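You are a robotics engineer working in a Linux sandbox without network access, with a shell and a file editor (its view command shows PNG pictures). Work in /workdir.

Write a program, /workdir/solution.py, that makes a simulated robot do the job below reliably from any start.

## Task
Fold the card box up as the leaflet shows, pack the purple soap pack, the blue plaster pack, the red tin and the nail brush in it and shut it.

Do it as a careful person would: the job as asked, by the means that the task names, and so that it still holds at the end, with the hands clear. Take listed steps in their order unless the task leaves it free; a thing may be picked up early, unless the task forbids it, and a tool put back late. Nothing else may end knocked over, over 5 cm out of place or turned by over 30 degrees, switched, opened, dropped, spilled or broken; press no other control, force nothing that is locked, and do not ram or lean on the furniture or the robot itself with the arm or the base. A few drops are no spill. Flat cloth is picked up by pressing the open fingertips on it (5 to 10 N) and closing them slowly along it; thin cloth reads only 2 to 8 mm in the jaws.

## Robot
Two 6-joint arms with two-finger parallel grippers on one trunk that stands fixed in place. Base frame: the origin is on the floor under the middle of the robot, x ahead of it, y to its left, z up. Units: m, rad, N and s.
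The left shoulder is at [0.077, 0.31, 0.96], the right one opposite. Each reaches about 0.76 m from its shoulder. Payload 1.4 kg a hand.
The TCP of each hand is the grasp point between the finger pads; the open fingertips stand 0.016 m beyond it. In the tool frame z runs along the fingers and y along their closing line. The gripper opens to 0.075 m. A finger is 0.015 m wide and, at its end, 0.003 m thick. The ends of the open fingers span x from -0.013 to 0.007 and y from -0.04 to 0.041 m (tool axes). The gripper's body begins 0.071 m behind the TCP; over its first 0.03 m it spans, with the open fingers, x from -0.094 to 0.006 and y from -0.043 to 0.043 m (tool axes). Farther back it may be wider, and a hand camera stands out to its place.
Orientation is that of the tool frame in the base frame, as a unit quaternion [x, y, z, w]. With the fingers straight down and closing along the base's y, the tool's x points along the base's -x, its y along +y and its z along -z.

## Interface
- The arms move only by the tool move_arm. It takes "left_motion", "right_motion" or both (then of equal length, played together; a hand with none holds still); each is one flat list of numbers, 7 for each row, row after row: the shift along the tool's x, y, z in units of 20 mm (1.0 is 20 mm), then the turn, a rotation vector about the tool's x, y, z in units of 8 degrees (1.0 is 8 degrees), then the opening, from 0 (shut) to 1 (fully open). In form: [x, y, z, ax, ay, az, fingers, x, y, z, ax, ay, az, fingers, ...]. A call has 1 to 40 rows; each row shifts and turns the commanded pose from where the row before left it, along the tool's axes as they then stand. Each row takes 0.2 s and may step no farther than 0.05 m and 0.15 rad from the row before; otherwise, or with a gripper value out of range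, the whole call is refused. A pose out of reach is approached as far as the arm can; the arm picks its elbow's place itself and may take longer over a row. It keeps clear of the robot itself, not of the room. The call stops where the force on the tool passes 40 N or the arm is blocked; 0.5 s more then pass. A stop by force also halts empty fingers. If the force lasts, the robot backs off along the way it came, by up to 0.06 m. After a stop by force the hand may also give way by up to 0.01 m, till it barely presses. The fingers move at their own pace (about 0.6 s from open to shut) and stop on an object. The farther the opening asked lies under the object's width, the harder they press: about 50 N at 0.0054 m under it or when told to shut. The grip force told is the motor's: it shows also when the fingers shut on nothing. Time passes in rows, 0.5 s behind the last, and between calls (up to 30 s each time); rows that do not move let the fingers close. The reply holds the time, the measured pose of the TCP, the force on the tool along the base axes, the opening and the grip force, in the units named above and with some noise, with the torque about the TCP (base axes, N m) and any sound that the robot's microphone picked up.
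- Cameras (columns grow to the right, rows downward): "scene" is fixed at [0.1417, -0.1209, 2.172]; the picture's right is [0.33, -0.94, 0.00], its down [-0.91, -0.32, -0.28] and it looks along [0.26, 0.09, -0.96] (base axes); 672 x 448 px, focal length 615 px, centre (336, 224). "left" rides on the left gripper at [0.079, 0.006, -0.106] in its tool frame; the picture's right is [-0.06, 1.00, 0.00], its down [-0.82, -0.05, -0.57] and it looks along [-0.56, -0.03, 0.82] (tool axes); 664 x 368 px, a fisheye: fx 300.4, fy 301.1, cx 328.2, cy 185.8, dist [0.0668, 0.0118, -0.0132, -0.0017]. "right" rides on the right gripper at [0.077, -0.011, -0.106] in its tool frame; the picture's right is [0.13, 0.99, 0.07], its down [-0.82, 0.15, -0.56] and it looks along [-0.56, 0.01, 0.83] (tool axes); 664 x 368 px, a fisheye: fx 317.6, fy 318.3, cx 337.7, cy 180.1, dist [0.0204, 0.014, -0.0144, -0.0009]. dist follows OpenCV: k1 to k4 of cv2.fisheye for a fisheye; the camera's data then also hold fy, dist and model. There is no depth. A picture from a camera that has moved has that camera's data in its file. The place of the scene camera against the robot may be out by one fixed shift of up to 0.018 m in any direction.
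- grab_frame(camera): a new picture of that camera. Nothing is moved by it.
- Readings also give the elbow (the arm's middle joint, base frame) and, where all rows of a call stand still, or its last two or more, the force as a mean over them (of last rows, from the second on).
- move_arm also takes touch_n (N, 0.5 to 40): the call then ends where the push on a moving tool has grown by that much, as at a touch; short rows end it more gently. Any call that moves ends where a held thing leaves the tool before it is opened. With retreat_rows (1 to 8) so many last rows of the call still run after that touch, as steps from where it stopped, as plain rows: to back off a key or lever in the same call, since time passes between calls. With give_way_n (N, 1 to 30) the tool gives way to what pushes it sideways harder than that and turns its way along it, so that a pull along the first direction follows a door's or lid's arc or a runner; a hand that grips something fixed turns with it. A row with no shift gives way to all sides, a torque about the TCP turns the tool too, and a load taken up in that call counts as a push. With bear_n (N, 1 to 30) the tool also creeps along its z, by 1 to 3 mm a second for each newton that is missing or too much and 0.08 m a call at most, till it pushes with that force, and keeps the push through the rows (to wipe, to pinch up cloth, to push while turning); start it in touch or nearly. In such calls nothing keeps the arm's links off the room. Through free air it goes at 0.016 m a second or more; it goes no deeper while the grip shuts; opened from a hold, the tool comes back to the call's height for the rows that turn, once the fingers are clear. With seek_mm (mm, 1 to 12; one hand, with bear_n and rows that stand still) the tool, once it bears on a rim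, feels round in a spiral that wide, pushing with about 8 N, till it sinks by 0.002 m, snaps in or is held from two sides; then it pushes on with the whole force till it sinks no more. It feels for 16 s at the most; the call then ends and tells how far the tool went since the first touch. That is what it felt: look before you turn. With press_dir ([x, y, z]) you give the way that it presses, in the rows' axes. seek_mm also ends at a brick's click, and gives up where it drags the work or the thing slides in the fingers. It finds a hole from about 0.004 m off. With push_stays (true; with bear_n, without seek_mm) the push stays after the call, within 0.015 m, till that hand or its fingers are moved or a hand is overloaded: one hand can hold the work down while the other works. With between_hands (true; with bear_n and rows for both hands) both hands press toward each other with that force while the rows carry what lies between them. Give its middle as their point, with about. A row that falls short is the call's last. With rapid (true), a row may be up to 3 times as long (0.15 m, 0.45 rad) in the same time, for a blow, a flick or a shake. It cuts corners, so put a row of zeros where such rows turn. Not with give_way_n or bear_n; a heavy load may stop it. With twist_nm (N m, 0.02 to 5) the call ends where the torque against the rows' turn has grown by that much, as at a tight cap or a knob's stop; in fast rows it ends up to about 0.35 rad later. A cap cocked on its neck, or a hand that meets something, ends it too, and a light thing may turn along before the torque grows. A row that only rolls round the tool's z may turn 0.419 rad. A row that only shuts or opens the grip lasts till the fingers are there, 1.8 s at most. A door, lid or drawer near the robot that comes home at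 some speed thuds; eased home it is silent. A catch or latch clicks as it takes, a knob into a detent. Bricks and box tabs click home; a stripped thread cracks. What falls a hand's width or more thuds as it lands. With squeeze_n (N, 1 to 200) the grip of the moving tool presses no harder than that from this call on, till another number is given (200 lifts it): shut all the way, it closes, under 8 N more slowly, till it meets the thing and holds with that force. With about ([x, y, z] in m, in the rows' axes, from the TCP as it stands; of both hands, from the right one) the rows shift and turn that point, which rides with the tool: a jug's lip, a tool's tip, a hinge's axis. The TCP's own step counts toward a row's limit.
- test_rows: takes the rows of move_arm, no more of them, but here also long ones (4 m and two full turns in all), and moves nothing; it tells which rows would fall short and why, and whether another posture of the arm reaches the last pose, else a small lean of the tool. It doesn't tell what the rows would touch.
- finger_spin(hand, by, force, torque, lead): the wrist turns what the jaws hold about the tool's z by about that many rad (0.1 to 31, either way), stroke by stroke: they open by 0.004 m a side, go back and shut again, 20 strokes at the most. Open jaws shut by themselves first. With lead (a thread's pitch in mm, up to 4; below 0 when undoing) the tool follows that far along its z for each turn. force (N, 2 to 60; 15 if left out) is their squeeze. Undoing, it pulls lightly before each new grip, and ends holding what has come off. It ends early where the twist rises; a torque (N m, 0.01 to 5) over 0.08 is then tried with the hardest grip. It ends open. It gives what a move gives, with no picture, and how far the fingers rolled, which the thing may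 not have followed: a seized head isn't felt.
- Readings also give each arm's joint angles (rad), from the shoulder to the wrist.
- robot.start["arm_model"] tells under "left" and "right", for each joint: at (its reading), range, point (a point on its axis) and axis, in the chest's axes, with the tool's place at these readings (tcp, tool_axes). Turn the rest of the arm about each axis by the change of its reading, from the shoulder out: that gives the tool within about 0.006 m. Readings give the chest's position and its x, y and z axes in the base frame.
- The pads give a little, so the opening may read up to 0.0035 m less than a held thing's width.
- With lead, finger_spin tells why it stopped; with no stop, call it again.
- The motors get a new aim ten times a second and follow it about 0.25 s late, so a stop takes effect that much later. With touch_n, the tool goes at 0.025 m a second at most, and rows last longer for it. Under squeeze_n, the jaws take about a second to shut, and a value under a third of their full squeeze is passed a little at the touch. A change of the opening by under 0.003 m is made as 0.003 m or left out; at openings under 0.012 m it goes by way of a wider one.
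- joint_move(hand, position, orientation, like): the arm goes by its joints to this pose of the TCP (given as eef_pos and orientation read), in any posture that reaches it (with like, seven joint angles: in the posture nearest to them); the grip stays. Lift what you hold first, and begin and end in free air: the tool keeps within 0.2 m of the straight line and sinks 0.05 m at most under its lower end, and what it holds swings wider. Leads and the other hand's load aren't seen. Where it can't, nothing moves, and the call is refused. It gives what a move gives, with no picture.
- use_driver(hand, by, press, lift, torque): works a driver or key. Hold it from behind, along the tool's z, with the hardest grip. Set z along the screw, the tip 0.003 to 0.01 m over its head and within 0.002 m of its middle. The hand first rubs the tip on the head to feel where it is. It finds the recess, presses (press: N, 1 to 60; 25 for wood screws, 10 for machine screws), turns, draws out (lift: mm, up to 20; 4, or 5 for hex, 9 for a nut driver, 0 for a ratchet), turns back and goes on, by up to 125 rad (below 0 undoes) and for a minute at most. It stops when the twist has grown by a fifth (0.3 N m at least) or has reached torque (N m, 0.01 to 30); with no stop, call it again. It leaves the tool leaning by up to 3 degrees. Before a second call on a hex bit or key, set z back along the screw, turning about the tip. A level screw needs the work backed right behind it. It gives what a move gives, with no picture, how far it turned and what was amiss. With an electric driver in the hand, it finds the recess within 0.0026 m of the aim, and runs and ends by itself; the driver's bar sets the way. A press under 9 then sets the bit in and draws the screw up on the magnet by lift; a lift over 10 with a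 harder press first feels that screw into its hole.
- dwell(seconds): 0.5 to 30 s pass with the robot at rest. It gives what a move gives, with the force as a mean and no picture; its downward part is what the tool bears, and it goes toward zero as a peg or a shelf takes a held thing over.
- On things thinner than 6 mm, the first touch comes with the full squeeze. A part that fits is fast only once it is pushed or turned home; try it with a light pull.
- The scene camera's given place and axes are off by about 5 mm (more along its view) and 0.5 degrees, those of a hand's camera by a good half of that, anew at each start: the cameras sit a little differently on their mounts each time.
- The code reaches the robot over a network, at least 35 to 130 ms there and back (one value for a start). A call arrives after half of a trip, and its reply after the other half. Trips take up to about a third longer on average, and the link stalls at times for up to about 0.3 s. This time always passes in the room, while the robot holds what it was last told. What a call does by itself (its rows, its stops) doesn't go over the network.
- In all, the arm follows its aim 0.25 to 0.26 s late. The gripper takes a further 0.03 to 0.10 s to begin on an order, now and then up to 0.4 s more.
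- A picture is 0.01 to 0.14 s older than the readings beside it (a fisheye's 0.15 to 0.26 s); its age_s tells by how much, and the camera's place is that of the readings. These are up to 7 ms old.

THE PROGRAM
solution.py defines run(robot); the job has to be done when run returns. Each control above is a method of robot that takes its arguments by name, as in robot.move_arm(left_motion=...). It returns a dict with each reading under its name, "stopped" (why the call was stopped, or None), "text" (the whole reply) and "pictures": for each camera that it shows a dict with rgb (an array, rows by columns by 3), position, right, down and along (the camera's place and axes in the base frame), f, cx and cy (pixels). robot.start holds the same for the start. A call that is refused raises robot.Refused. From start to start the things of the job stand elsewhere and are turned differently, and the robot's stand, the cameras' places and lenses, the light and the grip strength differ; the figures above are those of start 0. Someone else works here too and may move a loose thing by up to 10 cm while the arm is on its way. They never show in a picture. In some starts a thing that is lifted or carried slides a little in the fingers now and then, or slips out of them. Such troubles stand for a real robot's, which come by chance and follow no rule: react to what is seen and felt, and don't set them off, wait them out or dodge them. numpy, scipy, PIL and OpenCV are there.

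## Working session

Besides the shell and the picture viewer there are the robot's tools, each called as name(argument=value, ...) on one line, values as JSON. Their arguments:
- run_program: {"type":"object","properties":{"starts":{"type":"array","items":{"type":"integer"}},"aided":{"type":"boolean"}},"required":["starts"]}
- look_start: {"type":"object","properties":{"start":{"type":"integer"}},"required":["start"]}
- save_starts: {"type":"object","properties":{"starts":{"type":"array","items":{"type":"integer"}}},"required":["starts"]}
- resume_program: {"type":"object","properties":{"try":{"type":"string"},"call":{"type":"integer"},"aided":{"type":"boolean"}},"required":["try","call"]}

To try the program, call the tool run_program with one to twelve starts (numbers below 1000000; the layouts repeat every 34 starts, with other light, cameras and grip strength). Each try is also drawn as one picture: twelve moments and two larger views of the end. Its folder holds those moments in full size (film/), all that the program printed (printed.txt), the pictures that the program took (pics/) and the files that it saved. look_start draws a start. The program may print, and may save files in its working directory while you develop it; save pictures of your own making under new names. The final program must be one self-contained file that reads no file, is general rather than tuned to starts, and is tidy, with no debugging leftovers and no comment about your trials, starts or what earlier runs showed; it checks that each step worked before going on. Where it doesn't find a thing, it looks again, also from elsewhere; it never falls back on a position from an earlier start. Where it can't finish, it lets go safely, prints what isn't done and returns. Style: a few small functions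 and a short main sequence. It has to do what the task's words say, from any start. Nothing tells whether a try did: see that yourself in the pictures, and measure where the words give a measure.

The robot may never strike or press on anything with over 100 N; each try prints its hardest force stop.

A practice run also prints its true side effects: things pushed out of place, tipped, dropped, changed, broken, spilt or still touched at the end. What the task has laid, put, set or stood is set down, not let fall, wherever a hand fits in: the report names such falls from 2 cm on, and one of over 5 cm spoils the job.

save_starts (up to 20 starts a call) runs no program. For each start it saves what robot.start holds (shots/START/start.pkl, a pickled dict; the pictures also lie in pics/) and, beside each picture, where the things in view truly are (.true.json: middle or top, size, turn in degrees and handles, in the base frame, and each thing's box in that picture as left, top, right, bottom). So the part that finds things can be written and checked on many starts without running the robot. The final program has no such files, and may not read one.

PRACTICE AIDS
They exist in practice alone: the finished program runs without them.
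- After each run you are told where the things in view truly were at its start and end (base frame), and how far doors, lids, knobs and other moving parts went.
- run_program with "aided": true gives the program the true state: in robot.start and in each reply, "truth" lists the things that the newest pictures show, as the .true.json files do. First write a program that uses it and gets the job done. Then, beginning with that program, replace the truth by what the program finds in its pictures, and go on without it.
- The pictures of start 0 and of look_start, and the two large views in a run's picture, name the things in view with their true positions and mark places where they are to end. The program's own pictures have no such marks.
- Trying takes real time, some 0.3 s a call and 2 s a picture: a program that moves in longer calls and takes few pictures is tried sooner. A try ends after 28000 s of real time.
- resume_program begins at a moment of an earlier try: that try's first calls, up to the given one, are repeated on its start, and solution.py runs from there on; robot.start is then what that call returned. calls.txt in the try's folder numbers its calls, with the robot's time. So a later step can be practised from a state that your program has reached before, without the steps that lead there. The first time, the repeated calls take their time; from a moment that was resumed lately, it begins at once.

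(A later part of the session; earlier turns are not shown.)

```bash
cd /workdir/dev; cat src/70_fold.py
```

```text
# ---------------------------------------------------------------- folding

PIN = 5  # how far from the crease the inner finger pins a panel


def astride(name, along, slant, flip):
    """Poses with the jaws across a crease: inner fingertip at (u, z) from it, that wide open, tilted inward."""
    style = turn(X, slant) @ turn(Z, -90 * flip) @ DOWN
    return lambda u, z, width, tilt: CREASE[name] @ shift(u, along, z) @ turn(-Y, tilt) @ shift(width / 2) @ style


def on_face(radius, angle):
    return radius * cos(angle) - HALF * sin(angle), radius * sin(angle) + HALF * cos(angle)


def meet_edge(bench, arm, name, pose, flip, u, z, width, tilt):
    """Slide the outer fingertip in along the table, a little past (u, z), where it meets the panel's edge and nudges the blank."""
    out = (bench.place @ CREASE[name])[:3, 0]

    def at(back, up, force):
        return step(bench.place @ pose(u + back, z + up, -width, tilt), width, force, flip * width / 2)

    arm.move(at(14, 14, 0 * Z))
    arm.move(at(14, 0, 0 * Z), at(14, 0, -3.5 * Z), pace=5)
    bench.place = shift(z=(arm.tip(arm.joints) - arm.target)[2, 3]) @ bench.place
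    arm.move(at(12, 0, -0.7 * Z), at(-6, 0, -0.7 * (Z + out)), pace=5)
    arm.insist(-out)
    gone = (carry(arm.tip(arm.joints), flip * width / 2 * Y) - carry(bench.place @ CREASE[name], u * X)) @ out
    bench.place = shift(*gone * out) @ bench.place


def crack(bench, arm, name, pose, flip, most):
    """Pin a flat panel by its crease with one finger, clamp its edge with the other and rock it, till it stays up a little."""
    span, rest = DEPTH[name] - PIN, bench.angles[name]

    def at(tilt, width, jaw, force):
        lever = -flip * width * (0.5 if tilt > -1 else 0.1)
        return step(bench.place @ pose(*on_face(PIN, tilt + 3), width, tilt), jaw, -force * Z, lever)

    def check():
        if arm.width < span * cos(rest) - 9:
            raise Trouble("the fingers lost the card's edge")

    meet_edge(bench, arm, name, pose, flip, DEPTH[name], -HALF, span + 2, -8)
    arm.move(at(-3, span, span + 2, 13), pace=2)
    arm.grip(0, 12)
    check()
    arm.move(*(at(tilt, arm.width, 0, 13) for tilt in np.linspace(0, most, 4)), pace=3)
    check()
    rest, arm.jaw = springs_to(most + 3) + 2, arm.width
    arm.move(at(rest + 2, arm.width, arm.width - 3, 8), pace=6)
    arm.move(at(rest, span + 5, span + 5, 7), at(-3, span + 5, span + 5, 7), pace=6, squeeze_n=200)
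    bench.angles[name] = rest


def scoop(bench, arm, name, pose, flip):
    """Close the jaws on a panel that is off the table, which stands it up between them. Gives the tips' height on it."""
    depth, angle = DEPTH[name], bench.angles[name]
    radius = max(PIN, depth - 17 / sin(angle + 3))
    width, bite = (depth - radius) * cos(angle + 3) + 3 * sin(angle), (depth - radius) * sin(angle + 3)

    def at(radius, angle, width, jaw, force, up=0):
        return step(bench.place @ shift(z=up) @ pose(*on_face(radius, angle), width, -3), jaw, -force * Z, -flip * width / 3)

    arm.move(at(radius, angle, width + 10, width + 10, 5), at(radius, angle, width, max(width - 3, 14), 7), pace=5)
    for widths in np.array_split(np.linspace(width - 3, 3, 9)[1:], 3):
        arm.move(*(at(depth - np.hypot(bite, w + 2), atan(bite, w + 2) - 3, w, w * (w > 12), 6) for w in widths), pace=3)
    return depth - bite


def take_wall(bench, names, to=None):
    """Grip one of these walls, flat or leaning outward: so that it can be tilted far in, or be led to that place."""

    def way(name, along, slant, flip, tilt):
        pose = astride(name, along * OUTLINE[name][:, 1].min(), slant, flip)
        last = pose(*on_face(34, 90 + tilt), 3, tilt) if to is None else inverse(bench.place) @ to @ pose(0, 60, 3, 0)
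        return [pose(6, HALF, 50, -3), pose(6, 60, 50, 0), pose(3, 6, 42, tilt * (bench.angles[name] < 10)), last, pose(22, 14, 46, -9)]

    options = product(names, (-0.2, 0, 0.2) if names[0] in WINGS else (-0.5, 0, 0.5), (0,), (1, -1), (30, 38, 46, 54))
    arm, option = bench.choose(options, way, [dict.fromkeys(names, 0)] * 3, lambda *o: abs(o[1]) + abs(o[2]) / 30 - o[4] / 2,
                               may_slide=to is None, fingers=False)
    name, along, slant, flip, tilt = option
    pose = astride(name, along * OUTLINE[name][:, 1].min(), slant, flip)
    bench.park(arm.other)
    bench.travel(arm, bench.place @ pose(0, 70, 50, 0), 50)
    bench.look(arm)
    if bench.angles[name] < 10:
        crack(bench, arm, name, pose, flip, tilt)
    radius = scoop(bench, arm, name, pose, flip)
    return arm, name, inverse(CREASE[name] @ turn(-Y, 90)) @ pose(-HALF, radius, 3, 0), tilt


SLANTS = (-30, -15, 0, 15, 30)


def lead(bench, arm, name, grip, states, force=-4 * Z):
    """Lead a gripped panel through these states, with this force on it."""
    for state in states:
        arm.move(step(bench.frames(state, bench.place)[name] @ grip, 0, bench.place[:3, :3] @ force), pace=5)
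    bench.angles |= states[-1]


def release(arm, back=40):
    arm.move(step(arm.target, 30), step(arm.target @ shift(z=-back), 30), pace=8)


def fold_wall(bench, name):
    arm, _, grip, tilt = take_wall(bench, [name])
    lead(bench, arm, name, grip, [{name: 90 + tilt * share} for share in (0, 0.3, 0.7, 1, 0.7, 0.3, 0)])
    release(arm)
    bench.look(arm)


def flatten(bench, name, most=168, dwell=0):
    """Plough a standing wall over and press it down, so that it springs back to upright."""
    depth, rest, crease = DEPTH[name], bench.angles[name], CREASE[name]
    course = np.linspace(rest, most, 9)

    def stroke(along, heading, slope, slant):
        """Poses and forces in the crease's frame; the side of the fingers that meets the wall overhangs by slope."""
        flank = atan(max(0.95 * cos(heading), 0) + 0.2 * abs(sin(heading)), 1)
        style = turn(Y, flank - slope) @ turn(X, slant) @ turn(Z, 180 + heading) @ DOWN
        for angle in course:
            tip = depth * ray(angle) - 17 * ray(max(angle, 90 + slope)) + 5 * ray(angle - 90) + along * Y
            aslant = max(0, 105 + slope - angle)
            moment = strain(name, angle, rest)
            yield shift(*tip) @ style, ray(angle + 90 + aslant) * moment / ((depth - 17 * (aslant < 10)) * cos(min(aslant, 70)))

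    def way(*option):
        tips = [crease @ tip for tip, _ in stroke(*option)][::2]
        return tips + [shift(*12 * crease[:3, 0] + up * Z) @ tips[0] for up in (0, 45)]

    states = [{name: angle} for angle in course[::2]]
    options = product((-25, 25), range(-120, 121, 20), (25, 40), (-25, 0, 25))
    arm, option = bench.choose(options, way, states, lambda _, heading, slope, slant: abs(heading) / 30 - slope / 15 + abs(slant) / 12, fingers=False)
    middle = carry(crease, (-110, option[0], 0))[:2]
    spots = sorted(product((-50, 0, 50), (-40, 0, 40, 110, 170, 210, 250)), key=lambda spot: length(spot - middle))
    bench.hold(arm, way(*option), spots[:9], states, 1.5 * (bench.place @ crease)[:3, 0] - 12 * Z)
    bench.travel(arm, bench.place @ way(*option)[-1], 0)
    bench.look(arm)
    at = bench.place @ crease
    path = [step(at @ tip, 0, at[:3, :3] @ force) for tip, force in stroke(*option)]
    arm.move(step(bench.place @ way(*option)[-2], 0))
    arm.move(*path, pace=7)
    if dwell:
        arm.insist(at[:3, :3] @ ray(most + 76))
        bench.robot.dwell(seconds=dwell)
    back = [tip for (tip, _, _), angle in zip(path, course) if angle > 65][::-1]
    arm.move(*(step(tip, 0) for tip in back), step(shift(*10 * at[:3, 0] + 50 * Z) @ back[-1], 0), pace=12)
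    bench.let_go(arm)
    bench.look(arm)


BLADE = np.array([(x, y * t, -h) for h, t, xs in ((0, 2, (6, -5)), (20, 5.5, (6, -24))) for x in xs for y in (1, -1)])


def spots_near(point):
    return sorted(product((-50, 0, 50), (-160, -110, -40, 0, 40, 110, 170, 210, 250)), key=lambda spot: length(spot - point[:2]))


def fold_ear(bench, name, most=140):
    """Sweep an ear round with the shut fingers, while the other hand pins the blank."""
    _, s, end = name
    rest = bench.angles[name]
    course = np.linspace(rest, most, 9)

    def stroke(heading, follow, toward, lean):
        for angle in course:
            ear = bench.frames({name: angle})[name]
            normal = ear[:3, 2]
            style = turn((-sin(toward), cos(toward), 0), lean) @ turn(Z, 90 * end + heading + follow * s * end * (angle - 90)) @ DOWN
            blade = carry(style, BLADE)
            tip = carry(ear, (40, -s * end * 38, -HALF)) - blade.mean(0) - normal * ((blade - blade.mean(0)) @ normal).max()
            yield shift(*tip) @ style, normal * (angle - max(rest, springs_to(angle))) / 45

    def way(*option):
        tips = [tip for tip, _ in stroke(*option)][::2]
        return tips + [shift(*-14 * bench.frames()[name][:3, 2] * (1, 1, 0) + up * Z) @ tips[0] for up in (0, 45)]

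    states = [{name: angle} for angle in course[::2]]
    leans = [(0, 0), *product(range(0, 360, 45), (15, 30))]
    options = [(heading, follow, *lean) for heading, follow, lean in product(range(-90, 91, 30), (0, 0.6), leans)]
    arm, option = bench.choose(options, way, states, lambda heading, follow, _, lean: abs(heading) / 15 - 3 * follow + lean / 8, fingers=False)
    bench.hold(arm, way(*option), spots_near(bench.frames()[name][:3, 3]), states, -12 * Z)
    bench.travel(arm, bench.place @ way(*option)[-1], 0)
    bench.look(arm)
    path = [step(bench.place @ tip, 0, bench.place[:3, :3] @ force) for tip, force in stroke(*option)]
    arm.move(step(bench.place @ way(*option)[-2], 0))
    arm.move(*path, pace=7)
    arm.move(*(step(tip, 0) for tip, _, _ in path[:4:-1]), step(shift(z=50) @ path[4][0], 0), pace=12)
    bench.let_go(arm)
    bench.look(arm)


ROLL = ("front", "rim", "inner")


def ray(angle):
    return np.array([cos(angle), 0, sin(angle)])


def roll_front(bench):
    """One finger raises the front wall and rolls it over the ears, then the jaws pinch the two layers together."""
    crease, rest = CREASE["front"], [bench.angles[name] for name in ROLL]
    stages = [(*rest, -55, 0, 0), (70, rest[1], rest[2], -55, 0.7, 0.5), (84, rest[1], rest[2], -45, 0.8, 1.5), (80, 62, 45, -35, -1, 2.5),
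              (78, 68, 57, None, -1, 4), (80, 72, 70, None, -1, 3), (83, 72, 83, None, 0, 0), (86, 72, 96, None, 1, -1), (90, 72, 108, None, 2, -1)]

    def stroke(along, slant, flip):
        pose = astride("front", along, slant, flip)
        for *angles, tilt, inward, down in stages:
            face = inverse(crease) @ bench.frames(dict(zip(ROLL, angles)))["inner"]
            tip, width = carry(face, (33, 0, -HALF)), 55
            if tilt is None:
                span = 22 * ray(angles[0]) + HALF * X - tip
                width, tilt = length(span), min(atan(span[2], span[0]), angles[0] - 90)
            yield pose(tip[0], tip[2], width, tilt), width, crease[:3, :3] @ (-inward, 0, -down)

    def way(*option):
        tips = [point[0] for point in stroke(*option)]
        return tips + [shift(*crease[:3, :3] @ (out, 0, up)) @ tips[0] for out, up in ((35, 0), (55, 50))]

    arm, option = bench.choose(product((0,), (-40, -20, 0, 20, 40), (1, -1)), way, [dict(zip(ROLL, stage)) for stage in stages],
                               lambda along, slant, flip: abs(slant) / 5, may_slide=False, fingers=False)
    bench.hold(arm, way(*option), [(0, y) for y in (30, 45, 60)], [{}], -2 * bench.place[:3, 1] - 12 * Z)
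    bench.travel(arm, bench.place @ way(*option)[-1], 50)
    bench.look(arm)
    arm.move(step(bench.place @ way(*option)[-2], 50))
    inward = bench.place[:3, 1]
    for k, (tip, width, force) in enumerate(stroke(*option)):
        arm.move(step(bench.place @ tip, width * (width > 12), bench.place[:3, :3] @ force, -option[2] * width / 2), pace=5, squeeze_n=30)
        if arm.width < 1:
            raise Trouble("the fingers slid off the wall")
        if k > 1:
            arm.insist(inward, 3, 2)
            arm.insist(-inward, 3, 2)
    deep = bench.place @ astride("front", *option)(-8, 8, 10, -2)
    arm.move(step(arm.tip(arm.joints), 17, 2 * inward))
    arm.move(step(deep, 17, 2 * inward - 5 * Z), pace=5)
    arm.insist(-Z)
    arm.grip(0, 12)
    arm.move(step(arm.tip(arm.joints), 0, -5 * Z))
    bench.lift(arm.other)
    bench.hold(arm, [inverse(bench.place) @ deep], [(x, -77, 55) for x in (-50, 50, -65, 65, -80, 80)], [dict.fromkeys(PARENT, 0)], -5 * Z, False)
    for force in (8, 11, 14, 17, 20):
        arm.other.move(step(arm.other.target, 2, -force * Z))
    arm.grip(0, 30)
    arm.move(step(arm.target, 0, -5 * Z))
    bench.robot.grab_frame(camera=arm.side)
    release(arm, 75)
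    bench.let_go(arm)
    bench.look(arm)


def clasp(radius, along, slant, flip):
    """The hand's pose, in a panel's frame, when it grips that panel by its faces."""
    return shift(radius, along) @ turn(Y, 90) @ turn(X, slant) @ turn(Z, -90 * flip) @ DOWN


def tipped(name, angle):
    """The blank rolled up about this crease, with the crease's panel flat on the table."""
    return {name: angle, "tipped": CREASE[name] @ turn(Y, angle) @ inverse(CREASE[name])}


def take(bench, names, radius, alongs, course, mosts, may_slide=True):
    """Grip one of these panels so that it can be led through the states course(most), for as high a most as can be."""

    def way(name, along, slant, flip, most):
        tips = frames[name, most] @ clasp(radius, along, slant, flip)
        return [*tips, *(tips[[0, -1]] @ shift(z=radius - 75))]

    frames = {(name, most): np.array([bench.frames(state)[name] for state in course(most)]) for name, most in product(names, mosts)}
    options = product(names, alongs, range(-50, 51, 10), (1, -1), mosts)
    arm, option = bench.choose(options, way, course(mosts[len(mosts) // 2]), lambda *o: abs(o[2]) / 15 - o[4] / 5, may_slide=may_slide, fingers=False)
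    name, grip = option[0], clasp(radius, *option[1:4])
    bench.park(arm.other)
    bench.travel(arm, bench.frames(place=bench.place)[name] @ grip @ shift(z=radius - 75), 36)
    bench.look(arm)
    arm.move(step(bench.frames(place=bench.place)[name] @ grip, 36), pace=12)
    arm.grip(0)

    def lead(*points):
        """Each point is a state, with a force to press on the table with and the place for that."""
        arm.move(*(step(bench.frames(state, bench.place)[name] @ grip, 0, -force * Z, at=carry(bench.place, at))
                   for state, force, at in points), pace=7)

    def drop():
        release(arm, 75 - radius)
        bench.park(arm)
        bench.look(arm)

    return arm, option[4], lead, drop


def tip_over(bench, name, mosts, at):
    """Take the blank by a side and roll it onto a flat panel, which creases that."""

    def course(most):
        return [tipped(name, angle) for angle in np.linspace(0, most, 6)]

    _, most, lead, drop = take(bench, SIDES, 15, (-30, 0, 30), course, mosts)
    lead(*((state, 3, at) for state in course(most)[1:]))
    bench.robot.dwell(seconds=10)
    lead(*((state, 1, 0 * X) for state in course(most)[::-1]))
    bench.angles[name] = springs_to(most)
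    drop()


def slide(bench, place):
    """Take the blank by a side wall and slide it to another place."""
    states = [{"tipped": blend(np.eye(4), inverse(bench.place) @ place, share)} for share in np.linspace(0, 1, 4)]
    _, _, lead, drop = take(bench, SIDES, 20, (-30, 0, 30), lambda _: states, [0], False)
    lead(*((state, 1, state["tipped"][:3, 3]) for state in states))
    bench.place = place
    drop()


def curl(bench, name, held, radius, under, mosts):
    """Twist a panel that stands out into the air, with the one under it nearly on the table."""
    rest = bench.angles[under]

    def course(most):
        return [{under: low, name: angle} for low, angle in ((rest, 0), (25, 45), (15, 90), (15, most), (20, springs_to(most)), (rest - 12, springs_to(most)))]

    arm, most, lead, drop = take(bench, [held], radius, (-25, 0, 25), course, mosts)
    if name == "flap":
        bench.hold(arm, [inverse(bench.place) @ arm.target], [(0, -20), (0, 0)], [{}], -12 * Z, False)
    lead(*((state, 1, CREASE[under][:3, 3]) for state in course(most)[1:4]))
    bench.robot.dwell(seconds=5)
    lead(*((state, 0, 0 * X) for state in course(most)[4:]))
    bench.angles |= course(most)[-1]
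    drop()
    if name == "flap":
        bench.let_go(arm)
```

```bash
cd /workdir/dev; cat aid.py; echo ------; cat e1.py; echo -----; cat dry.py; echo ----; cat b.sh v.sh p.sh; echo ----; cat lg.py mont.py cam0.py; echo; cat fit0.py; cat cal0.py cal1.py cal2.py cal16.py
```

```text
# ======== dev layer
import pickle,sys
class Tap:
    def __init__(s,robot): s._r=robot;s.start=robot.start;s.Refused=robot.Refused;s.log=[dict(name='start',kw={},r=s._strip(robot.start))];s.truth={};s._t(robot.start)
    def _strip(s,r): return {k:({c:{a:b for a,b in p.items() if a!='rgb'} for c,p in v.items()} if k=='pictures' else v) for k,v in r.items()}
    def _t(s,r):
        s.fresh=r.get('truth',[])
        for t in r.get('truth',[]): s.truth[t['name'].replace('card box ','')]=t
    def __getattr__(s,n):
        def f(**kw):
            r=getattr(s._r,n)(**kw);s.log.append(dict(name=n,kw=kw,r=s._strip(r)));s._t(r)
            if n!='grab_frame':
              for l in r['text'].split('\n'):
                if l and not l.startswith(('left_','right_','chest','time_s','stops so far','left joints allow','right joints allow')): print('   >>',l[:200])
            return r
        return f
np.set_printoptions(suppress=True,precision=1,linewidth=220)
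TN={'front':'front wall','rim':'wall top','inner':'inner wall','back':'back wall','lid':'lid','flap':'lid flap'}
for s,n in((1,'right'),(-1,'left')): TN.update({('side',s):n+' side',('wing',s):n+' lid wing',('ear',s,1):n+' back ear',('ear',s,-1):n+' front ear'})
AB={k:''.join(w[0] for w in v.split()) for k,v in TN.items()}
def I(v): return ','.join(str(int(round(x))) for x in v)
def true_angles(): return {k:TAP.truth.get(v,{'now':globals().get('DRY',{}).get(k,0)})['now'] for k,v in TN.items()}
def box_true():
    t=TAP.truth['card box'];now={x['name'].replace('card box ',''):x for x in TAP.fresh}
    P={'left side':(-96.6,0),'right side':(96.6,0),'front wall':(0,-81.6),'back wall':(0,81.6)}
    a=np.array([(0,0)]+[P[k] for k in P if k in now]);c=1000*np.array([t['centre']]+[now[k]['pivot'] for k in P if k in now])
    x=least_squares(lambda x:np.r_[(carry(shift(x[0],x[1])@turn(Z,x[2]),np.c_[a,0*a[:,0]])-c)[:,:2].ravel(),x[2]-t['yaw']],[*c[0,:2],t['yaw']]).x
    return shift(x[0],x[1],BOXZ)@turn(Z,x[2])
BOXZ=742.5;LAST={};QUIET=('travel','lift','press')
def state(full=False):
    t=TAP.truth['card box'];now=dict(box=f"{I(1000*np.array(t['centre'][:2]))}/{t['yaw']:.0f}"+(f"t{t['tilt']}" if t['tilt'] else ''),**{AB[k]:int(round(v)) for k,v in true_angles().items()})
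    out=' '.join(f'{k}={v}' for k,v in now.items() if (v if full else LAST.get(k,0)!=v));LAST.update(now);return f'#{len(TAP.log)-1+CALL0} '+out
_move=Arm.move
def move(a,*p,**k):
    _move(a,*p,**k);who=sys._getframe(1).f_code.co_name
    if who in QUIET: return
    B=inverse(BENCH.place);T=B@a.tip(a.joints)
    print(f"{who} {state()} |{a.side[0]} {I(T[:3,3])} e{I((T-B@a.target)[:3,3])} F{I(B[:3,:3]@a.push())} w{a.width:.1f}")
Arm.move=move
_choose=Bench.choose
def choose(b,*a,**k):
    r=_choose(b,*a,**k);print('CHOSE',sys._getframe(1).f_code.co_name,r[0].side,r[1]);return r
Bench.choose=choose
class FakeTable:
    def distance(s,p): return 640-p[...,0]+.3*(p[...,2]-742)
    def takes(s,frames,a,b): return 360<b[0,3] and max(carry(b@f,OUTLINE[k])[:,0].max() for k,f in frames.items())<625
def look(b,arm=None):
    b.place=box_true();b.angles|=true_angles()
CALL0=0
def aided(robot,call=0):
    global BENCH,CALL0
    CALL0=call;Bench.look=look;BENCH=b=Bench(robot);b.table=FakeTable();b.look()
    b.arms[0].error[:9]=0.8,0.35,1.09,0.39,-0.18,1.23,5.57,-0.74,4.74
    b.arms[1].error[:9]=0.64,0.1,0.86,-3.48,-2.13,1.67,-8.97,2.07,5.29
    if call:
        for a in b.arms:
            try: a.regain()
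            except robot.Refused: a.adrift=True
        b.look()
    return b
def run(robot):
    global TAP
    TAP=Tap(robot)
    try: main(TAP)
    except Exception:
        import traceback;print('\n'.join(l[:110] for l in traceback.format_exc().split('\n') if 'File' in l or 'Error' in l or 'Refused' in l or 'Trouble:' in l)[-600:])
    finally:
        if TAP.truth: print('END',state(True))
        pickle.dump(TAP.log,open('log.pkl','wb'));print(' '*3000)
------
TRY=('062',323)
DRY=dict.fromkeys(SIDES+EARS+['front','rim','inner'],89)
def main(robot):
    b=aided(robot,TRY[1])
    tip_over(b,WINGS[1],(60,75,90),(-125,215,0));print('==',state(True))
    fold_wall(b,WINGS[0]);print('==',state(True))
    flatten(b,WINGS[0],160,20);print('==',state(True))
-----
"""ideal kinematic dry run of solution.py; prints only problems"""
import re,sys,pickle,json,glob,io,contextlib,os,time
exec(open('/workdir/solution.py').read())
n=sys.argv[1]
class Mock:
    Refused=ValueError
    def __init__(s):
        s.start=pickle.load(open(f'/workdir/shots/{n}/start.pkl','rb'))
        s.start['truth']=[t for f in glob.glob(f'/workdir/shots/{n}/pics/*.true.json') for t in json.load(open(f))['things']]
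        if 'TRY' in globals():
            d=glob.glob(f'/workdir/runs/{TRY[0]}_*')[0];L=pickle.load(open(d+'/log.pkl','rb'))
            last=int(re.findall(r'END #(\d+)',open(d+'/printed.txt').read())[0]);L=L[:len(L)-(last-TRY[1])]
            s.start=s.start|{k:v for k,v in L[-1]['r'].items() if k!='pictures'}|{'truth':list({t['name']:t for l in L for t in l['r'].get('truth',[])}.values())}
        s.T={h:tip_of(s.start,h)@inverse(TIP) for h in SIDE};s.r=dict(s.start);s.r['text']='';s.sq=200
    def move_arm(s,**kw):
        s.r=dict(s.r);s.sq=kw.get('squeeze_n',s.sq)
        for h in SIDE:
            for row in np.reshape(kw.get(h+'_motion',[]),(-1,7)):
                s.T[h]=s.T[h]@nudge(row[:3]*20,row[3:6]*8);s.r[h+'_width']=row[6]*.075 if s.sq>100 else .042
            j=solve_joints(h,s.T[h]@TIP)[0];g=SIDE[h]
            s.r[h+'_joint angles']=np.radians([-g*j[0],j[1],0,j[2]+90,j[3]+90,g*j[4]+90,g*j[5]]);s.r[h+'_eef_pos']=s.T[h][:3,3]/1e3;s.r[h+'_orientation']=Rotation.from_matrix(s.T[h][:3,:3]).as_quat()
        return s.r
    def dwell(s,**k): return s.r
    def test_rows(s,**k): return s.r
    def joint_move(s,hand,position,orientation,**k):
        s.T[hand]=nudge(np.array(position)*1e3,Rotation.from_quat(orientation).as_rotvec(degrees=True));return s.move_arm()
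    def grab_frame(s,camera): return s.start
_look=look
def look(b,arm=None):
    if b.place is None: _look(b);b.angles|=globals().get('DRY',{})
_slide=slide
def slide(b,p): _slide(b,p);b.place=p;print('SLID',I(p[:3,3]),round(atan(p[1,0],p[0,0])))
os.chdir('/tmp');o=io.StringIO();t0=time.time()
with contextlib.redirect_stdout(o): run(Mock())
t=o.getvalue()
if len(sys.argv)>2: print('\n'.join(l for l in t.split('\n') if l[:2] in('CH','SL','XX')))
print("DRY FAIL",t.strip()[-450:]) if "Error" in t or 'Trouble' in t else print("dry ok",round(time.time()-t0))
----
#!/bin/bash
cd /workdir/dev; cat src/[1-7]*.py aid.py $1.py > ../solution.py; python3 dry.py 16 $2
#!/bin/bash
cd /workdir; dev/p.sh | cut -c1-260 | tail -${1:-70}; d=$(ls -dt runs/*/|head -1); python3 dev/mont.py 2 1 $(ls $d/pics/*.png 2>/dev/null| tail -${2:-1}) $(ls $d/film/*.png | tail -1)
#!/bin/bash
d=$(ls -dt /workdir/runs/*/ | head -1); echo $d; tr -s ' ' < $d/printed.txt | sed 's/\[ /[/g'
----
import pickle,sys,glob,os
d=max(glob.glob('/workdir/runs/*/'),key=os.path.getmtime)
L=pickle.load(open(d+'log.pkl','rb'))
exec(open('/workdir/dev/src/10_kin.py').read()+open('/workdir/dev/src/20_card.py').read())
np.set_printoptions(suppress=True,precision=1)
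h=sys.argv[1]
e=np.array(dict(right=[0.64,0.1,0.86,-3.48,-2.13,1.67,-8.97,2.07,5.29],left=[0.8,0.35,1.09,0.39,-0.18,1.23,5.57,-0.74,4.74])[h])
for l in L[int(sys.argv[2]):int(sys.argv[3])]:
    if l['name']!='move_arm': continue
    r=l['r'];t=[t for t in r['truth'] if t['name']=='card box'][0]
    B=shift(*1000*np.array(t['centre'][:2]),742.5)@turn(Z,t['yaw'])
    T=inverse(B)@shift(*e[6:])@link_frames(h,joints_of(r,h)+e[:6])[-1]
    print(len(l['kw'].get(h+'_motion',[]))//7,r[h+'_width'],r[h+'_grasp_force'],r[h+'_wrist_force'],T[:3,3],'dz',np.degrees(T[2,:2]),t['centre'])
import sys,glob
from PIL import Image,ImageDraw
def mont(files,out,cols=2,scale=1.0,gamma=1.0):
    ims=[Image.open(f).convert('RGB') for f in files]
    w=int(max(i.width for i in ims)*scale);h=int(max(i.height for i in ims)*scale)
    M=Image.new('RGB',(w*cols,h*((len(ims)+cols-1)//cols)))
    for k,(i,f) in enumerate(zip(ims,files)):
        i=i.resize((int(i.width*scale),int(i.height*scale)),Image.LANCZOS).point(lambda v:int(255*(v/255)**gamma))
        ImageDraw.Draw(i).text((3,3),f.split('/')[-1],fill=(255,255,0))
        M.paste(i,((k%cols)*w,(k//cols)*h))
    M.save(out)
if __name__=='__main__':
    mont(sys.argv[3:],'/workdir/v/m.png',int(sys.argv[1]),float(sys.argv[2]),0.8)
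import numpy as np,cv2
def project(c,P):
    d=P-c['position'];x=d@c['right'];y=d@c['down'];z=d@c['along']
    if 'dist' in c:
        r=np.hypot(x,y)+1e-12;t=np.arctan2(r,z);k=c['dist'];td=t*(1+k[0]*t**2+k[1]*t**4+k[2]*t**6+k[3]*t**8)
        return np.stack([c['cx']+c['f']*td*x/r,c['cy']+c['fy']*td*y/r],-1)
    z=np.maximum(z,1e-3)
    return np.stack([c['cx']+c['f']*x/z,c['cy']+c['f']*y/z],-1)
def ortho(c,P):
    uv=project(c,P).astype(np.float32)
    return cv2.remap(c['rgb'],uv[...,0],uv[...,1],cv2.INTER_CUBIC)

import sys;sys.path.insert(0,'/workdir/dev')
from cam0 import *
import pickle
from scipy.spatial.transform import Rotation as Rot
from scipy.optimize import least_squares
from scipy.ndimage import map_coordinates,gaussian_filter1d
half=[(0,-187.5),(37,-187.5),(38,-190.3),(69,-190.3),(70,-187.5),(91.5,-187.5),(94,-139),(94,-133),(98,-133),(100,-137),(135.5,-137),(145.5,-119),(145.5,-78.3),(147.8,-78.3),(147.8,78.3),(145.5,78.3),(145.5,119),(135.5,137),(100,137),(97,132.5),(93.5,133),(93.5,140),(103,143),(113,151),(125,167),(135.5,187),(135.5,262.5),(93.5,279),(93.5,285.6),(88,285.6),(76.5,328),(0,328)]
OUT=np.array(half+[(-x,y) for x,y in half[-2:0:-1]])/1e3
def samples(step=.004):
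    P=[];N=[]
    for a,b in zip(OUT,np.roll(OUT,-1,0)):
        L=np.linalg.norm(b-a)
        if L<.009: continue
        for t in np.linspace(.003,L-.003,int(L/step)):
            P.append(a+(b-a)*t/L);N.append([(b-a)[1]/L,-(b-a)[0]/L])
    return np.c_[P,np.zeros(len(P))],np.c_[N,np.zeros(len(P))]
SP,SN=samples()
def moved(c,x,about):
    R=Rot.from_rotvec(x[3:]).as_matrix();d=dict(c)
    d['position']=about+R@(c['position']-about)+x[:3]
    for k in('right','down','along'): d[k]=R@c[k]
    return d
def fit(c,B,about,x=None,ret=False):
    P=SP@B[:3,:3].T+B[:3,3];N=SN@B[:3,:3].T
    P=P+np.where(((c['position']-P)*N).sum(1)>0,-.0015,.0015)[:,None]*[0,0,1]
    im=c['rgb'].astype(float);x=np.zeros(6) if x is None else x
    for rad in(45,30,20,10,5,4):
        d=moved(c,x,about);u=project(d,P);t=project(d,P+1e-3*np.cross([0,0,1],N))-u;n=np.c_[-t[:,1],t[:,0]];n/=np.linalg.norm(n,axis=1)[:,None]
        n*=np.sign(((project(d,P+1e-3*N)-u)*n).sum(1))[:,None]
        s=np.arange(-rad-4,rad+4.1,.5);q=u[:,None]+n[:,None]*s[None,:,None]
        pr=np.stack([map_coordinates(im[...,k],[q[...,1],q[...,0]],order=1) for k in range(3)],-1)
        i_,o_=pr[:,:-12],pr[:,12:]
        ok=(i_[...,0]>i_[...,1])&(i_[...,0]>1.2*i_[...,2])&(i_[...,0]>70)&(o_[...,1]>1.1*o_[...,0])&(o_[...,1]>35)
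        g=-gaussian_filter1d(pr[...,0]-.6*pr[...,1],2,axis=1,order=1)[:,6:-6]
        k=np.clip((g*ok).argmax(1),1,g.shape[1]-2);a=np.arange(len(k));good=(g*ok)[a,k]>2
        sub=np.clip(.5*(g[a,k-1]-g[a,k+1])/(g[a,k-1]-2*g[a,k]+g[a,k+1]-1e-9),-1,1)
        e=u+n*(s[6:-6][k]+.5*sub)[:,None]
        f=lambda x:np.r_[((project(moved(c,x,about),P[good])-e[good])*n[good]).sum(1),x[:3]*rad*10]
        x=least_squares(f,x,loss='cauchy',f_scale=rad/6,x_scale=[.01]*3+[.05]*3).x
    if ret: return x,good,f(x)[:-3],((project(d,P+1e-3*N)-u)*n).sum(1)
    return x,good.sum(),np.median(abs(f(x)))
def boxpose(t):
    B=np.eye(4);B[:3,:3]=Rot.from_euler('z',t['yaw'],degrees=True).as_matrix();B[:3,3]=t['centre'];return B
if __name__=='__main__':
    np.set_printoptions(suppress=True,precision=1,linewidth=200)
    L=pickle.load(open(sys.argv[1]+'/log.pkl','rb'));B=boxpose(L[0]['r']['truth'][0])
    for l in L:
        r=l['r']
        if 'left_eef_pos' in r: last=r
        for h,c in r.get('pictures',{}).items():
            about=np.array(last[h+'_eef_pos']) if h!='scene' else c['position']
            x,n,m=fit(c,B,about)
            print(l['tag'],h,about*1e3,'dTCP',x[:3]*1e3,'deg',np.degrees(x[3:]),n,round(m,2))
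from fit0 import *
exec(open('/workdir/dev/base0.py').read());exec(open('/workdir/dev/kin.py').read())
np.set_printoptions(suppress=True,precision=1,linewidth=200)
for run_ in sys.argv[1:]:
    L=pickle.load(open(run_+'/log.pkl','rb'));B=boxpose(L[0]['r']['truth'][0]);D={'left':[],'right':[]}
    for l in L:
        r=l['r']
        if 'left_eef_pos' in r: prev=last if l['tag']!='start' else r;last=r
        for h,c in r.get('pictures',{}).items():
            if h=='scene': continue
            T=reading(last,h);a=joints(last,h)
            try: x,n,m=fit(c,B,T[:3,3])
            except Exception: continue
            if n>90 and m<.35: D[h].append((a,T,x,ik(h,l['cmd'][h])[0]))
            if run_==sys.argv[1]: print(h[0],np.degrees(a).round().astype(int),'dTCP',x[:3]*1e3,'deg',np.degrees(x[3:]),n,round(m,2),'jerr',np.degrees(a-ik(h,l['cmd'][h])[0]),((T-l['cmd'][h])[:3,3]*1e3))
    pickle.dump(D,open(run_+'/cal.pkl','wb'))
from fit0 import *
exec(open('/workdir/dev/base0.py').read());exec(open('/workdir/dev/kin.py').read())
np.set_printoptions(suppress=True,precision=2,linewidth=200)
def grav(h,a):
    F=frames(h,a);ms=[(1,1.47,(0,0,.132)),(2,.98,(.12,0,.054)),(3,.47,(.03,0,-.05)),(4,.4,(0,0,-.035)),(5,.7,(0,0,-.085))]
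    t=np.zeros(6)
    for k,m,p in ms:
        c=(F[k]@np.r_[p,1])[:3]
        for j in range(k+1): t[j]+=np.cross(c-F[j][:3,3],[0,0,-9.8*m])@(F[j][:3,:3]@LINKS[j][1])
    return t
for run_ in sys.argv[1:]:
    D=pickle.load(open(run_+'/cal.pkl','rb'))
    for h in D:
      for name,use in(('off',[0]),('+cam',[0,3]),('+grav',[0,1,3]),('+lash',[0,1,2,3]),('+base',[0,1,2,3,4])):
        def f(p):
            p=p.reshape(5,6)*np.isin(range(5),use)[:,None];o=[]
            for a,T,x,ac in D[h]:
                g=grav(h,a)
                M=frames(h,a+np.radians(p[0]+p[1]*g+p[2]*np.degrees(ac-a)))[-1]@pose(p[3,:3]/1e3,Rot.from_rotvec(np.radians(p[3,3:])).as_matrix())
                M=pose(p[4,:3]/1e3,np.eye(3))@M;M0=frames(h,a)[-1]
                o.append(np.r_[(M[:3,3]-M0[:3,3]-x[:3])*1e3,3*np.degrees(Rot.from_matrix(M[:3,:3]@M0[:3,:3].T).as_rotvec()-x[3:])])
            return np.r_[np.ravel(o),(p/np.array([[3]*6,[1]*6,[.3]*6,[3]*3+[.3]*3,[3]*6])).ravel()]
        s=least_squares(f,np.zeros(30),loss='soft_l1');r=s.fun[:-30].reshape(-1,6)
        print(h,name,'rms',np.sqrt((r**2).mean(0)),*[s.x.reshape(5,6)[u] for u in use] if name in('off','+lash') else '')
print(grav(h,D[h][3][0]))
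from fit0 import *
exec(open('/workdir/dev/src/10_kin.py').read())
np.set_printoptions(suppress=True,precision=2,linewidth=200)
D=pickle.load(open(sys.argv[1]+'/cal.pkl','rb'));out={}
for h in D:
    def f(p):
        o=[]
        for a,T,x,ac in D[h]:
            a=np.degrees(a);M=pose(p[6:9])@link_frames(h,a+p[:6])[-1]@nudge(p[9:])@inverse(TIP);M0=link_frames(h,a)[-1]@inverse(TIP)
            o.append(np.r_[M[:3,3]-M0[:3,3]-x[:3]*1e3,3*(turn_of(M[:3,:3]@M0[:3,:3].T)-np.degrees(x[3:]))])
        return np.r_[np.ravel(o),p/np.r_[[3]*6,[4]*3,[2]*3,[.3]*3]]
    out[h]=[round(float(v),2) for v in least_squares(f,np.zeros(15),loss='soft_l1').x]
print('CAL=',out)
CAL= {'left': [0.8, 0.35, 1.09, 0.39, -0.18, 1.23, 5.57, -0.74, 0.24, 0.52, 0.81, 1.21, 0.19, -0.02, -0.02], 'right': [0.64, 0.1, 0.86, -3.48, -2.13, 1.67, -8.97, 2.07, 3.29, -0.87, 0.08, 0.07, 0.2, -0.36, -0.02]}
```

```bash
cd /workdir; ls runs | tail -8; ls runs/063*/ runs/063*/film; python3 dev/mont.py 2 1 $(ls runs/062*/film/*.png | tail -2) $(ls runs/063*/film/*.png | tail -2); ls v | head -50
```

```text
056_start16
057_start16
058_start16
059_start16
060_start16
061_start16
062_start16
063_start16
runs/063_start16/:
calls.txt
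film
film.png
log.pkl
printed.txt
solution.py

runs/063_start16/film:
00_981s.png
01_981s.png
02_1033s.png
03_1033s.png
04_1033s.png
05_1093s.png
06_1093s.png
07_1150s.png
08_1150s.png
09_1150s.png
10_1171s.png
11_1171s.png
avg.png
avg_raw.png
blank.png
g.png
lay.png
leaf.png
m.png
m0.png
m1.png
```

View /workdir/v/m.png

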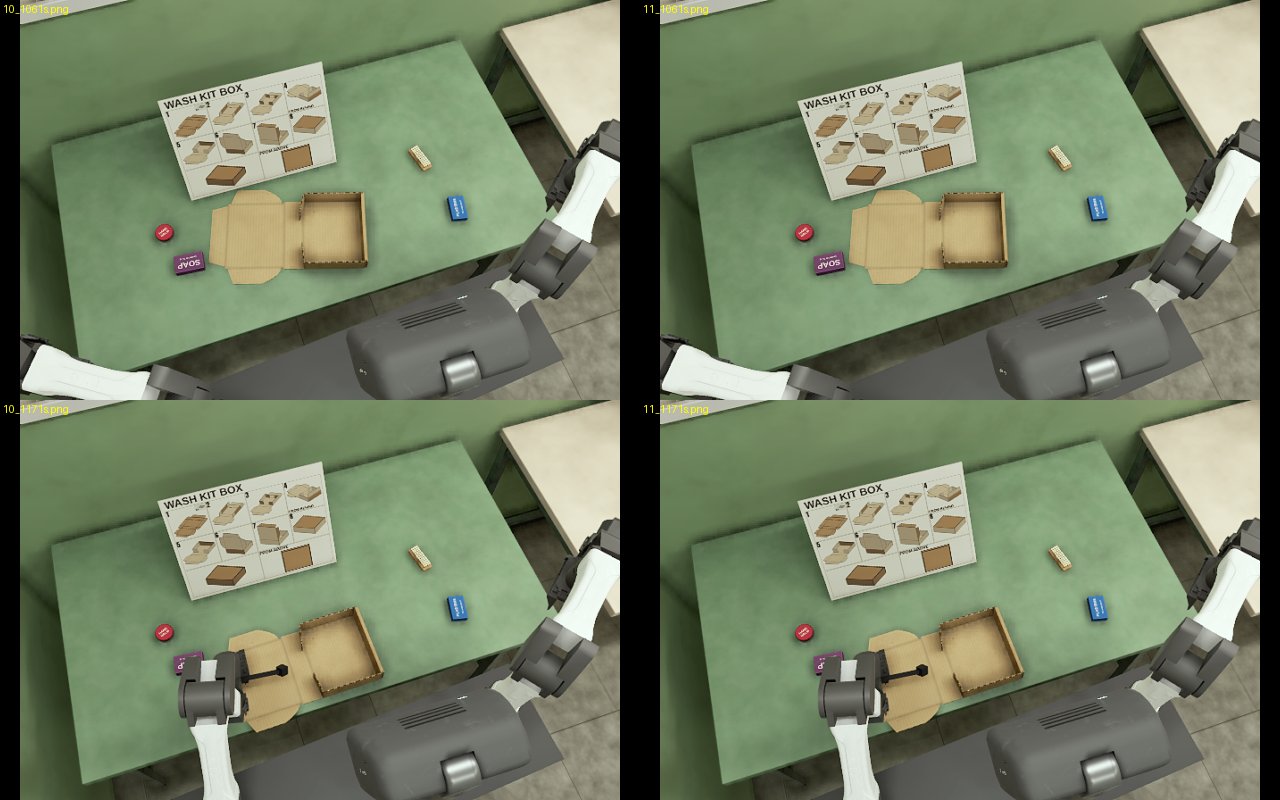

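View /workdir/v/leaf.png

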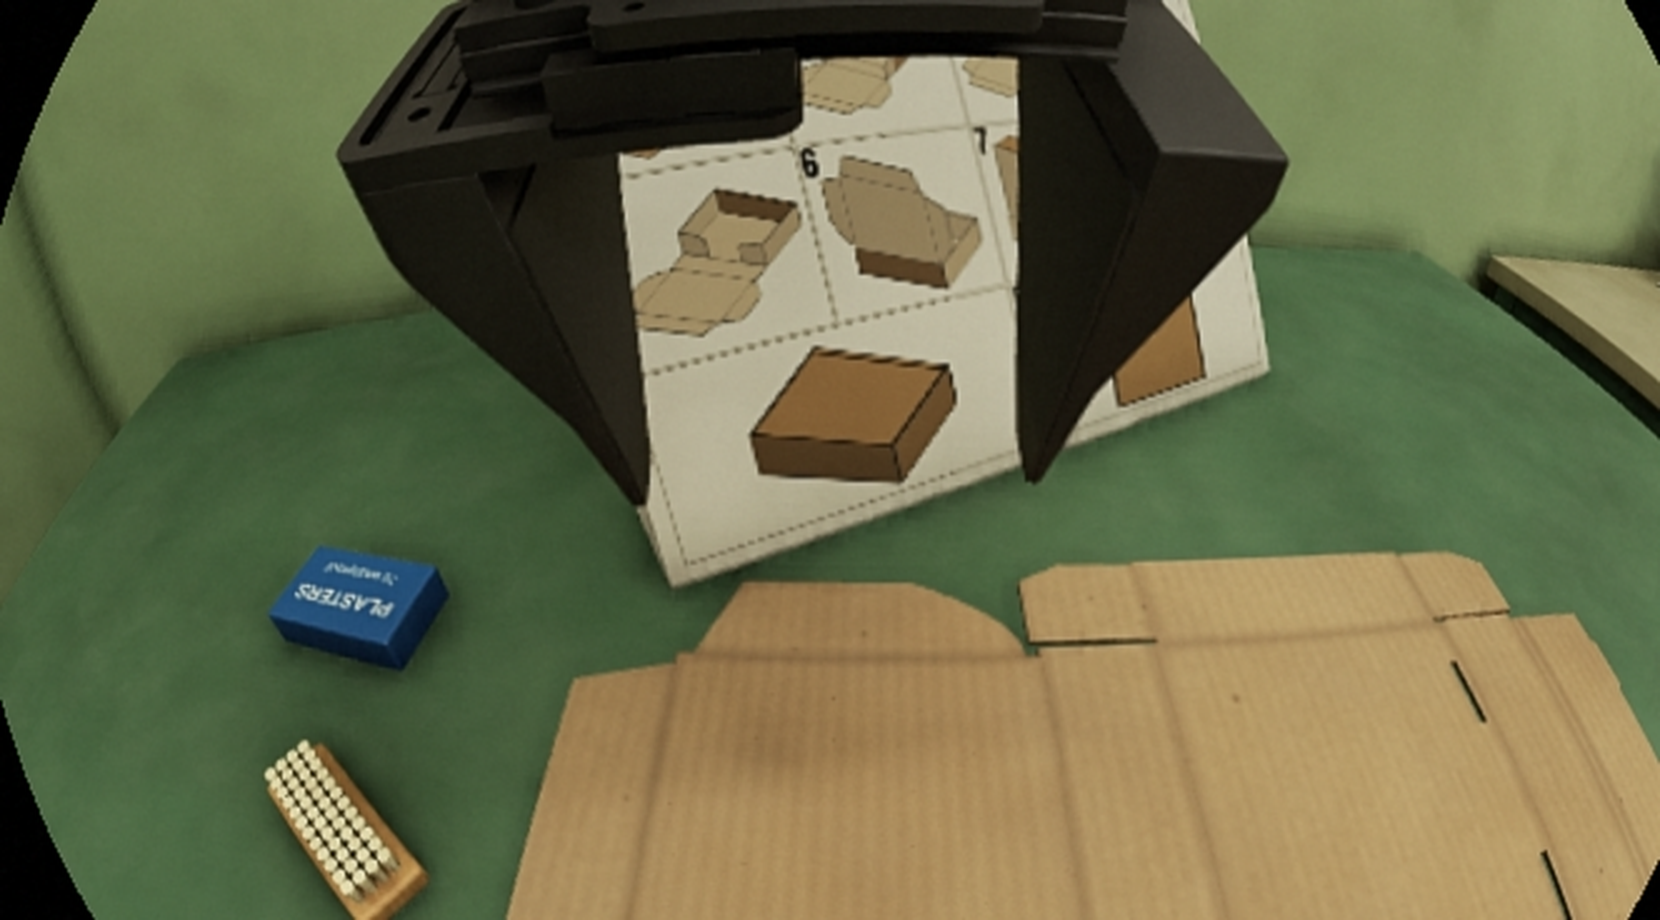

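```bash
cd /workdir; python3 - <<'E'
import pickle
L=pickle.load(open('runs/062_start16/log.pkl','rb'))
T={t['name']:t for l in L for t in l['r'].get('truth',[])}
for k,t in T.items(): print({a:b for a,b in t.items() if a not in('box','boxes')})
E
```

```text
{'name': 'card box', 'centre': [0.431, -0.09, 0.742], 'size': [0.193, 0.163, 0.003], 'yaw': -21.0, 'tilt': 0, 'foot_top_z': [0.741, 0.744]}
{'name': 'purple soap pack', 'centre': [0.49, 0.291, 0.752], 'size': [0.075, 0.048, 0.023], 'yaw': 81.0, 'tilt': 0, 'foot_top_z': [0.741, 0.764]}
{'name': 'card box inside', 'top': [0.432, -0.089, 0.744], 'size': [0.166, 0.126], 'yaw': -21.0}
{'name': 'blue plaster pack', 'centre': [0.373, -0.433, 0.75], 'size': [0.069, 0.043, 0.019], 'yaw': -16.0, 'tilt': 0, 'foot_top_z': [0.741, 0.76]}
{'name': 'red tin', 'centre': [0.596, 0.329, 0.75], 'size': [0.048, 0.048, 0.019], 'yaw': -70.0, 'tilt': 0, 'foot_top_z': [0.741, 0.76]}
{'name': 'nail brush', 'centre': [0.553, -0.408, 0.752], 'size': [0.078, 0.031, 0.021], 'yaw': 9.0, 'tilt': 0, 'foot_top_z': [0.741, 0.762]}
{'name': 'card box left back ear', 'centre': [0.396, 0.009, 0.769], 'handles': [[0.417, 0.004, 0.759]], 'moves': 'turns', 'axis': [0.02, -0.01, -1.0], 'pivot': [0.368, 0.017, 0.769], 'now': 84.7, 'shut_open': [90.0, 0.0]}
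{'name': 'card box left side', 'centre': [0.341, -0.056, 0.768], 'moves': 'turns', 'axis': [0.35, 0.94, 0.0], 'pivot': [0.341, -0.056, 0.742], 'now': 88.8, 'shut_open': [90.0, 0.0]}
{'name': 'card box right back ear', 'centre': [0.526, -0.036, 0.769], 'handles': [[0.507, -0.024, 0.765]], 'moves': 'turns', 'axis': [0.02, -0.01, 1.0], 'pivot': [0.55, -0.051, 0.769], 'now': 78.1, 'shut_open': [90.0, 0.0]}
{'name': 'card box back wall', 'centre': [0.469, 0.01, 0.743], 'moves': 'turns', 'axis': [0.94, -0.35, 0.0], 'pivot': [0.46, -0.014, 0.742], 'now': 0.1, 'shut_open': [90.0, 0.0]}
{'name': 'card box inner wall', 'centre': [0.405, -0.16, 0.769], 'handles': [[0.405, -0.16, 0.752]], 'moves': 'turns', 'axis': [-0.94, 0.35, 0.0], 'pivot': [0.405, -0.161, 0.794], 'now': 95.4, 'shut_open': [90.0, 0.0]}
{'name': 'card box right side', 'centre': [0.522, -0.125, 0.768], 'moves': 'turns', 'axis': [-0.35, -0.94, 0.0], 'pivot': [0.522, -0.124, 0.742], 'now': 88.9, 'shut_open': [90.0, 0.0]}
{'name': 'card box left front ear', 'centre': [0.34, -0.14, 0.769], 'handles': [[0.362, -0.148, 0.759]], 'moves': 'turns', 'axis': [-0.02, 0.01, 1.0], 'pivot': [0.313, -0.129, 0.769], 'now': 89.9, 'shut_open': [90.0, 0.0]}
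{'name': 'card box front wall', 'centre': [0.403, -0.167, 0.768], 'moves': 'turns', 'axis': [-0.94, 0.35, 0.0], 'pivot': [0.403, -0.167, 0.742], 'now': 89.5, 'shut_open': [90.0, 0.0]}
{'name': 'card box right front ear', 'centre': [0.467, -0.188, 0.769], 'handles': [[0.446, -0.18, 0.765]], 'moves': 'turns', 'axis': [-0.02, 0.01, -1.0], 'pivot': [0.495, -0.198, 0.769], 'now': 89.6, 'shut_open': [90.0, 0.0]}
{'name': 'card box wall top', 'centre': [0.404, -0.164, 0.794], 'moves': 'turns', 'axis': [-0.94, 0.35, 0.0], 'pivot': [0.402, -0.167, 0.793], 'now': 83.7, 'shut_open': [90.0, 0.0]}
```

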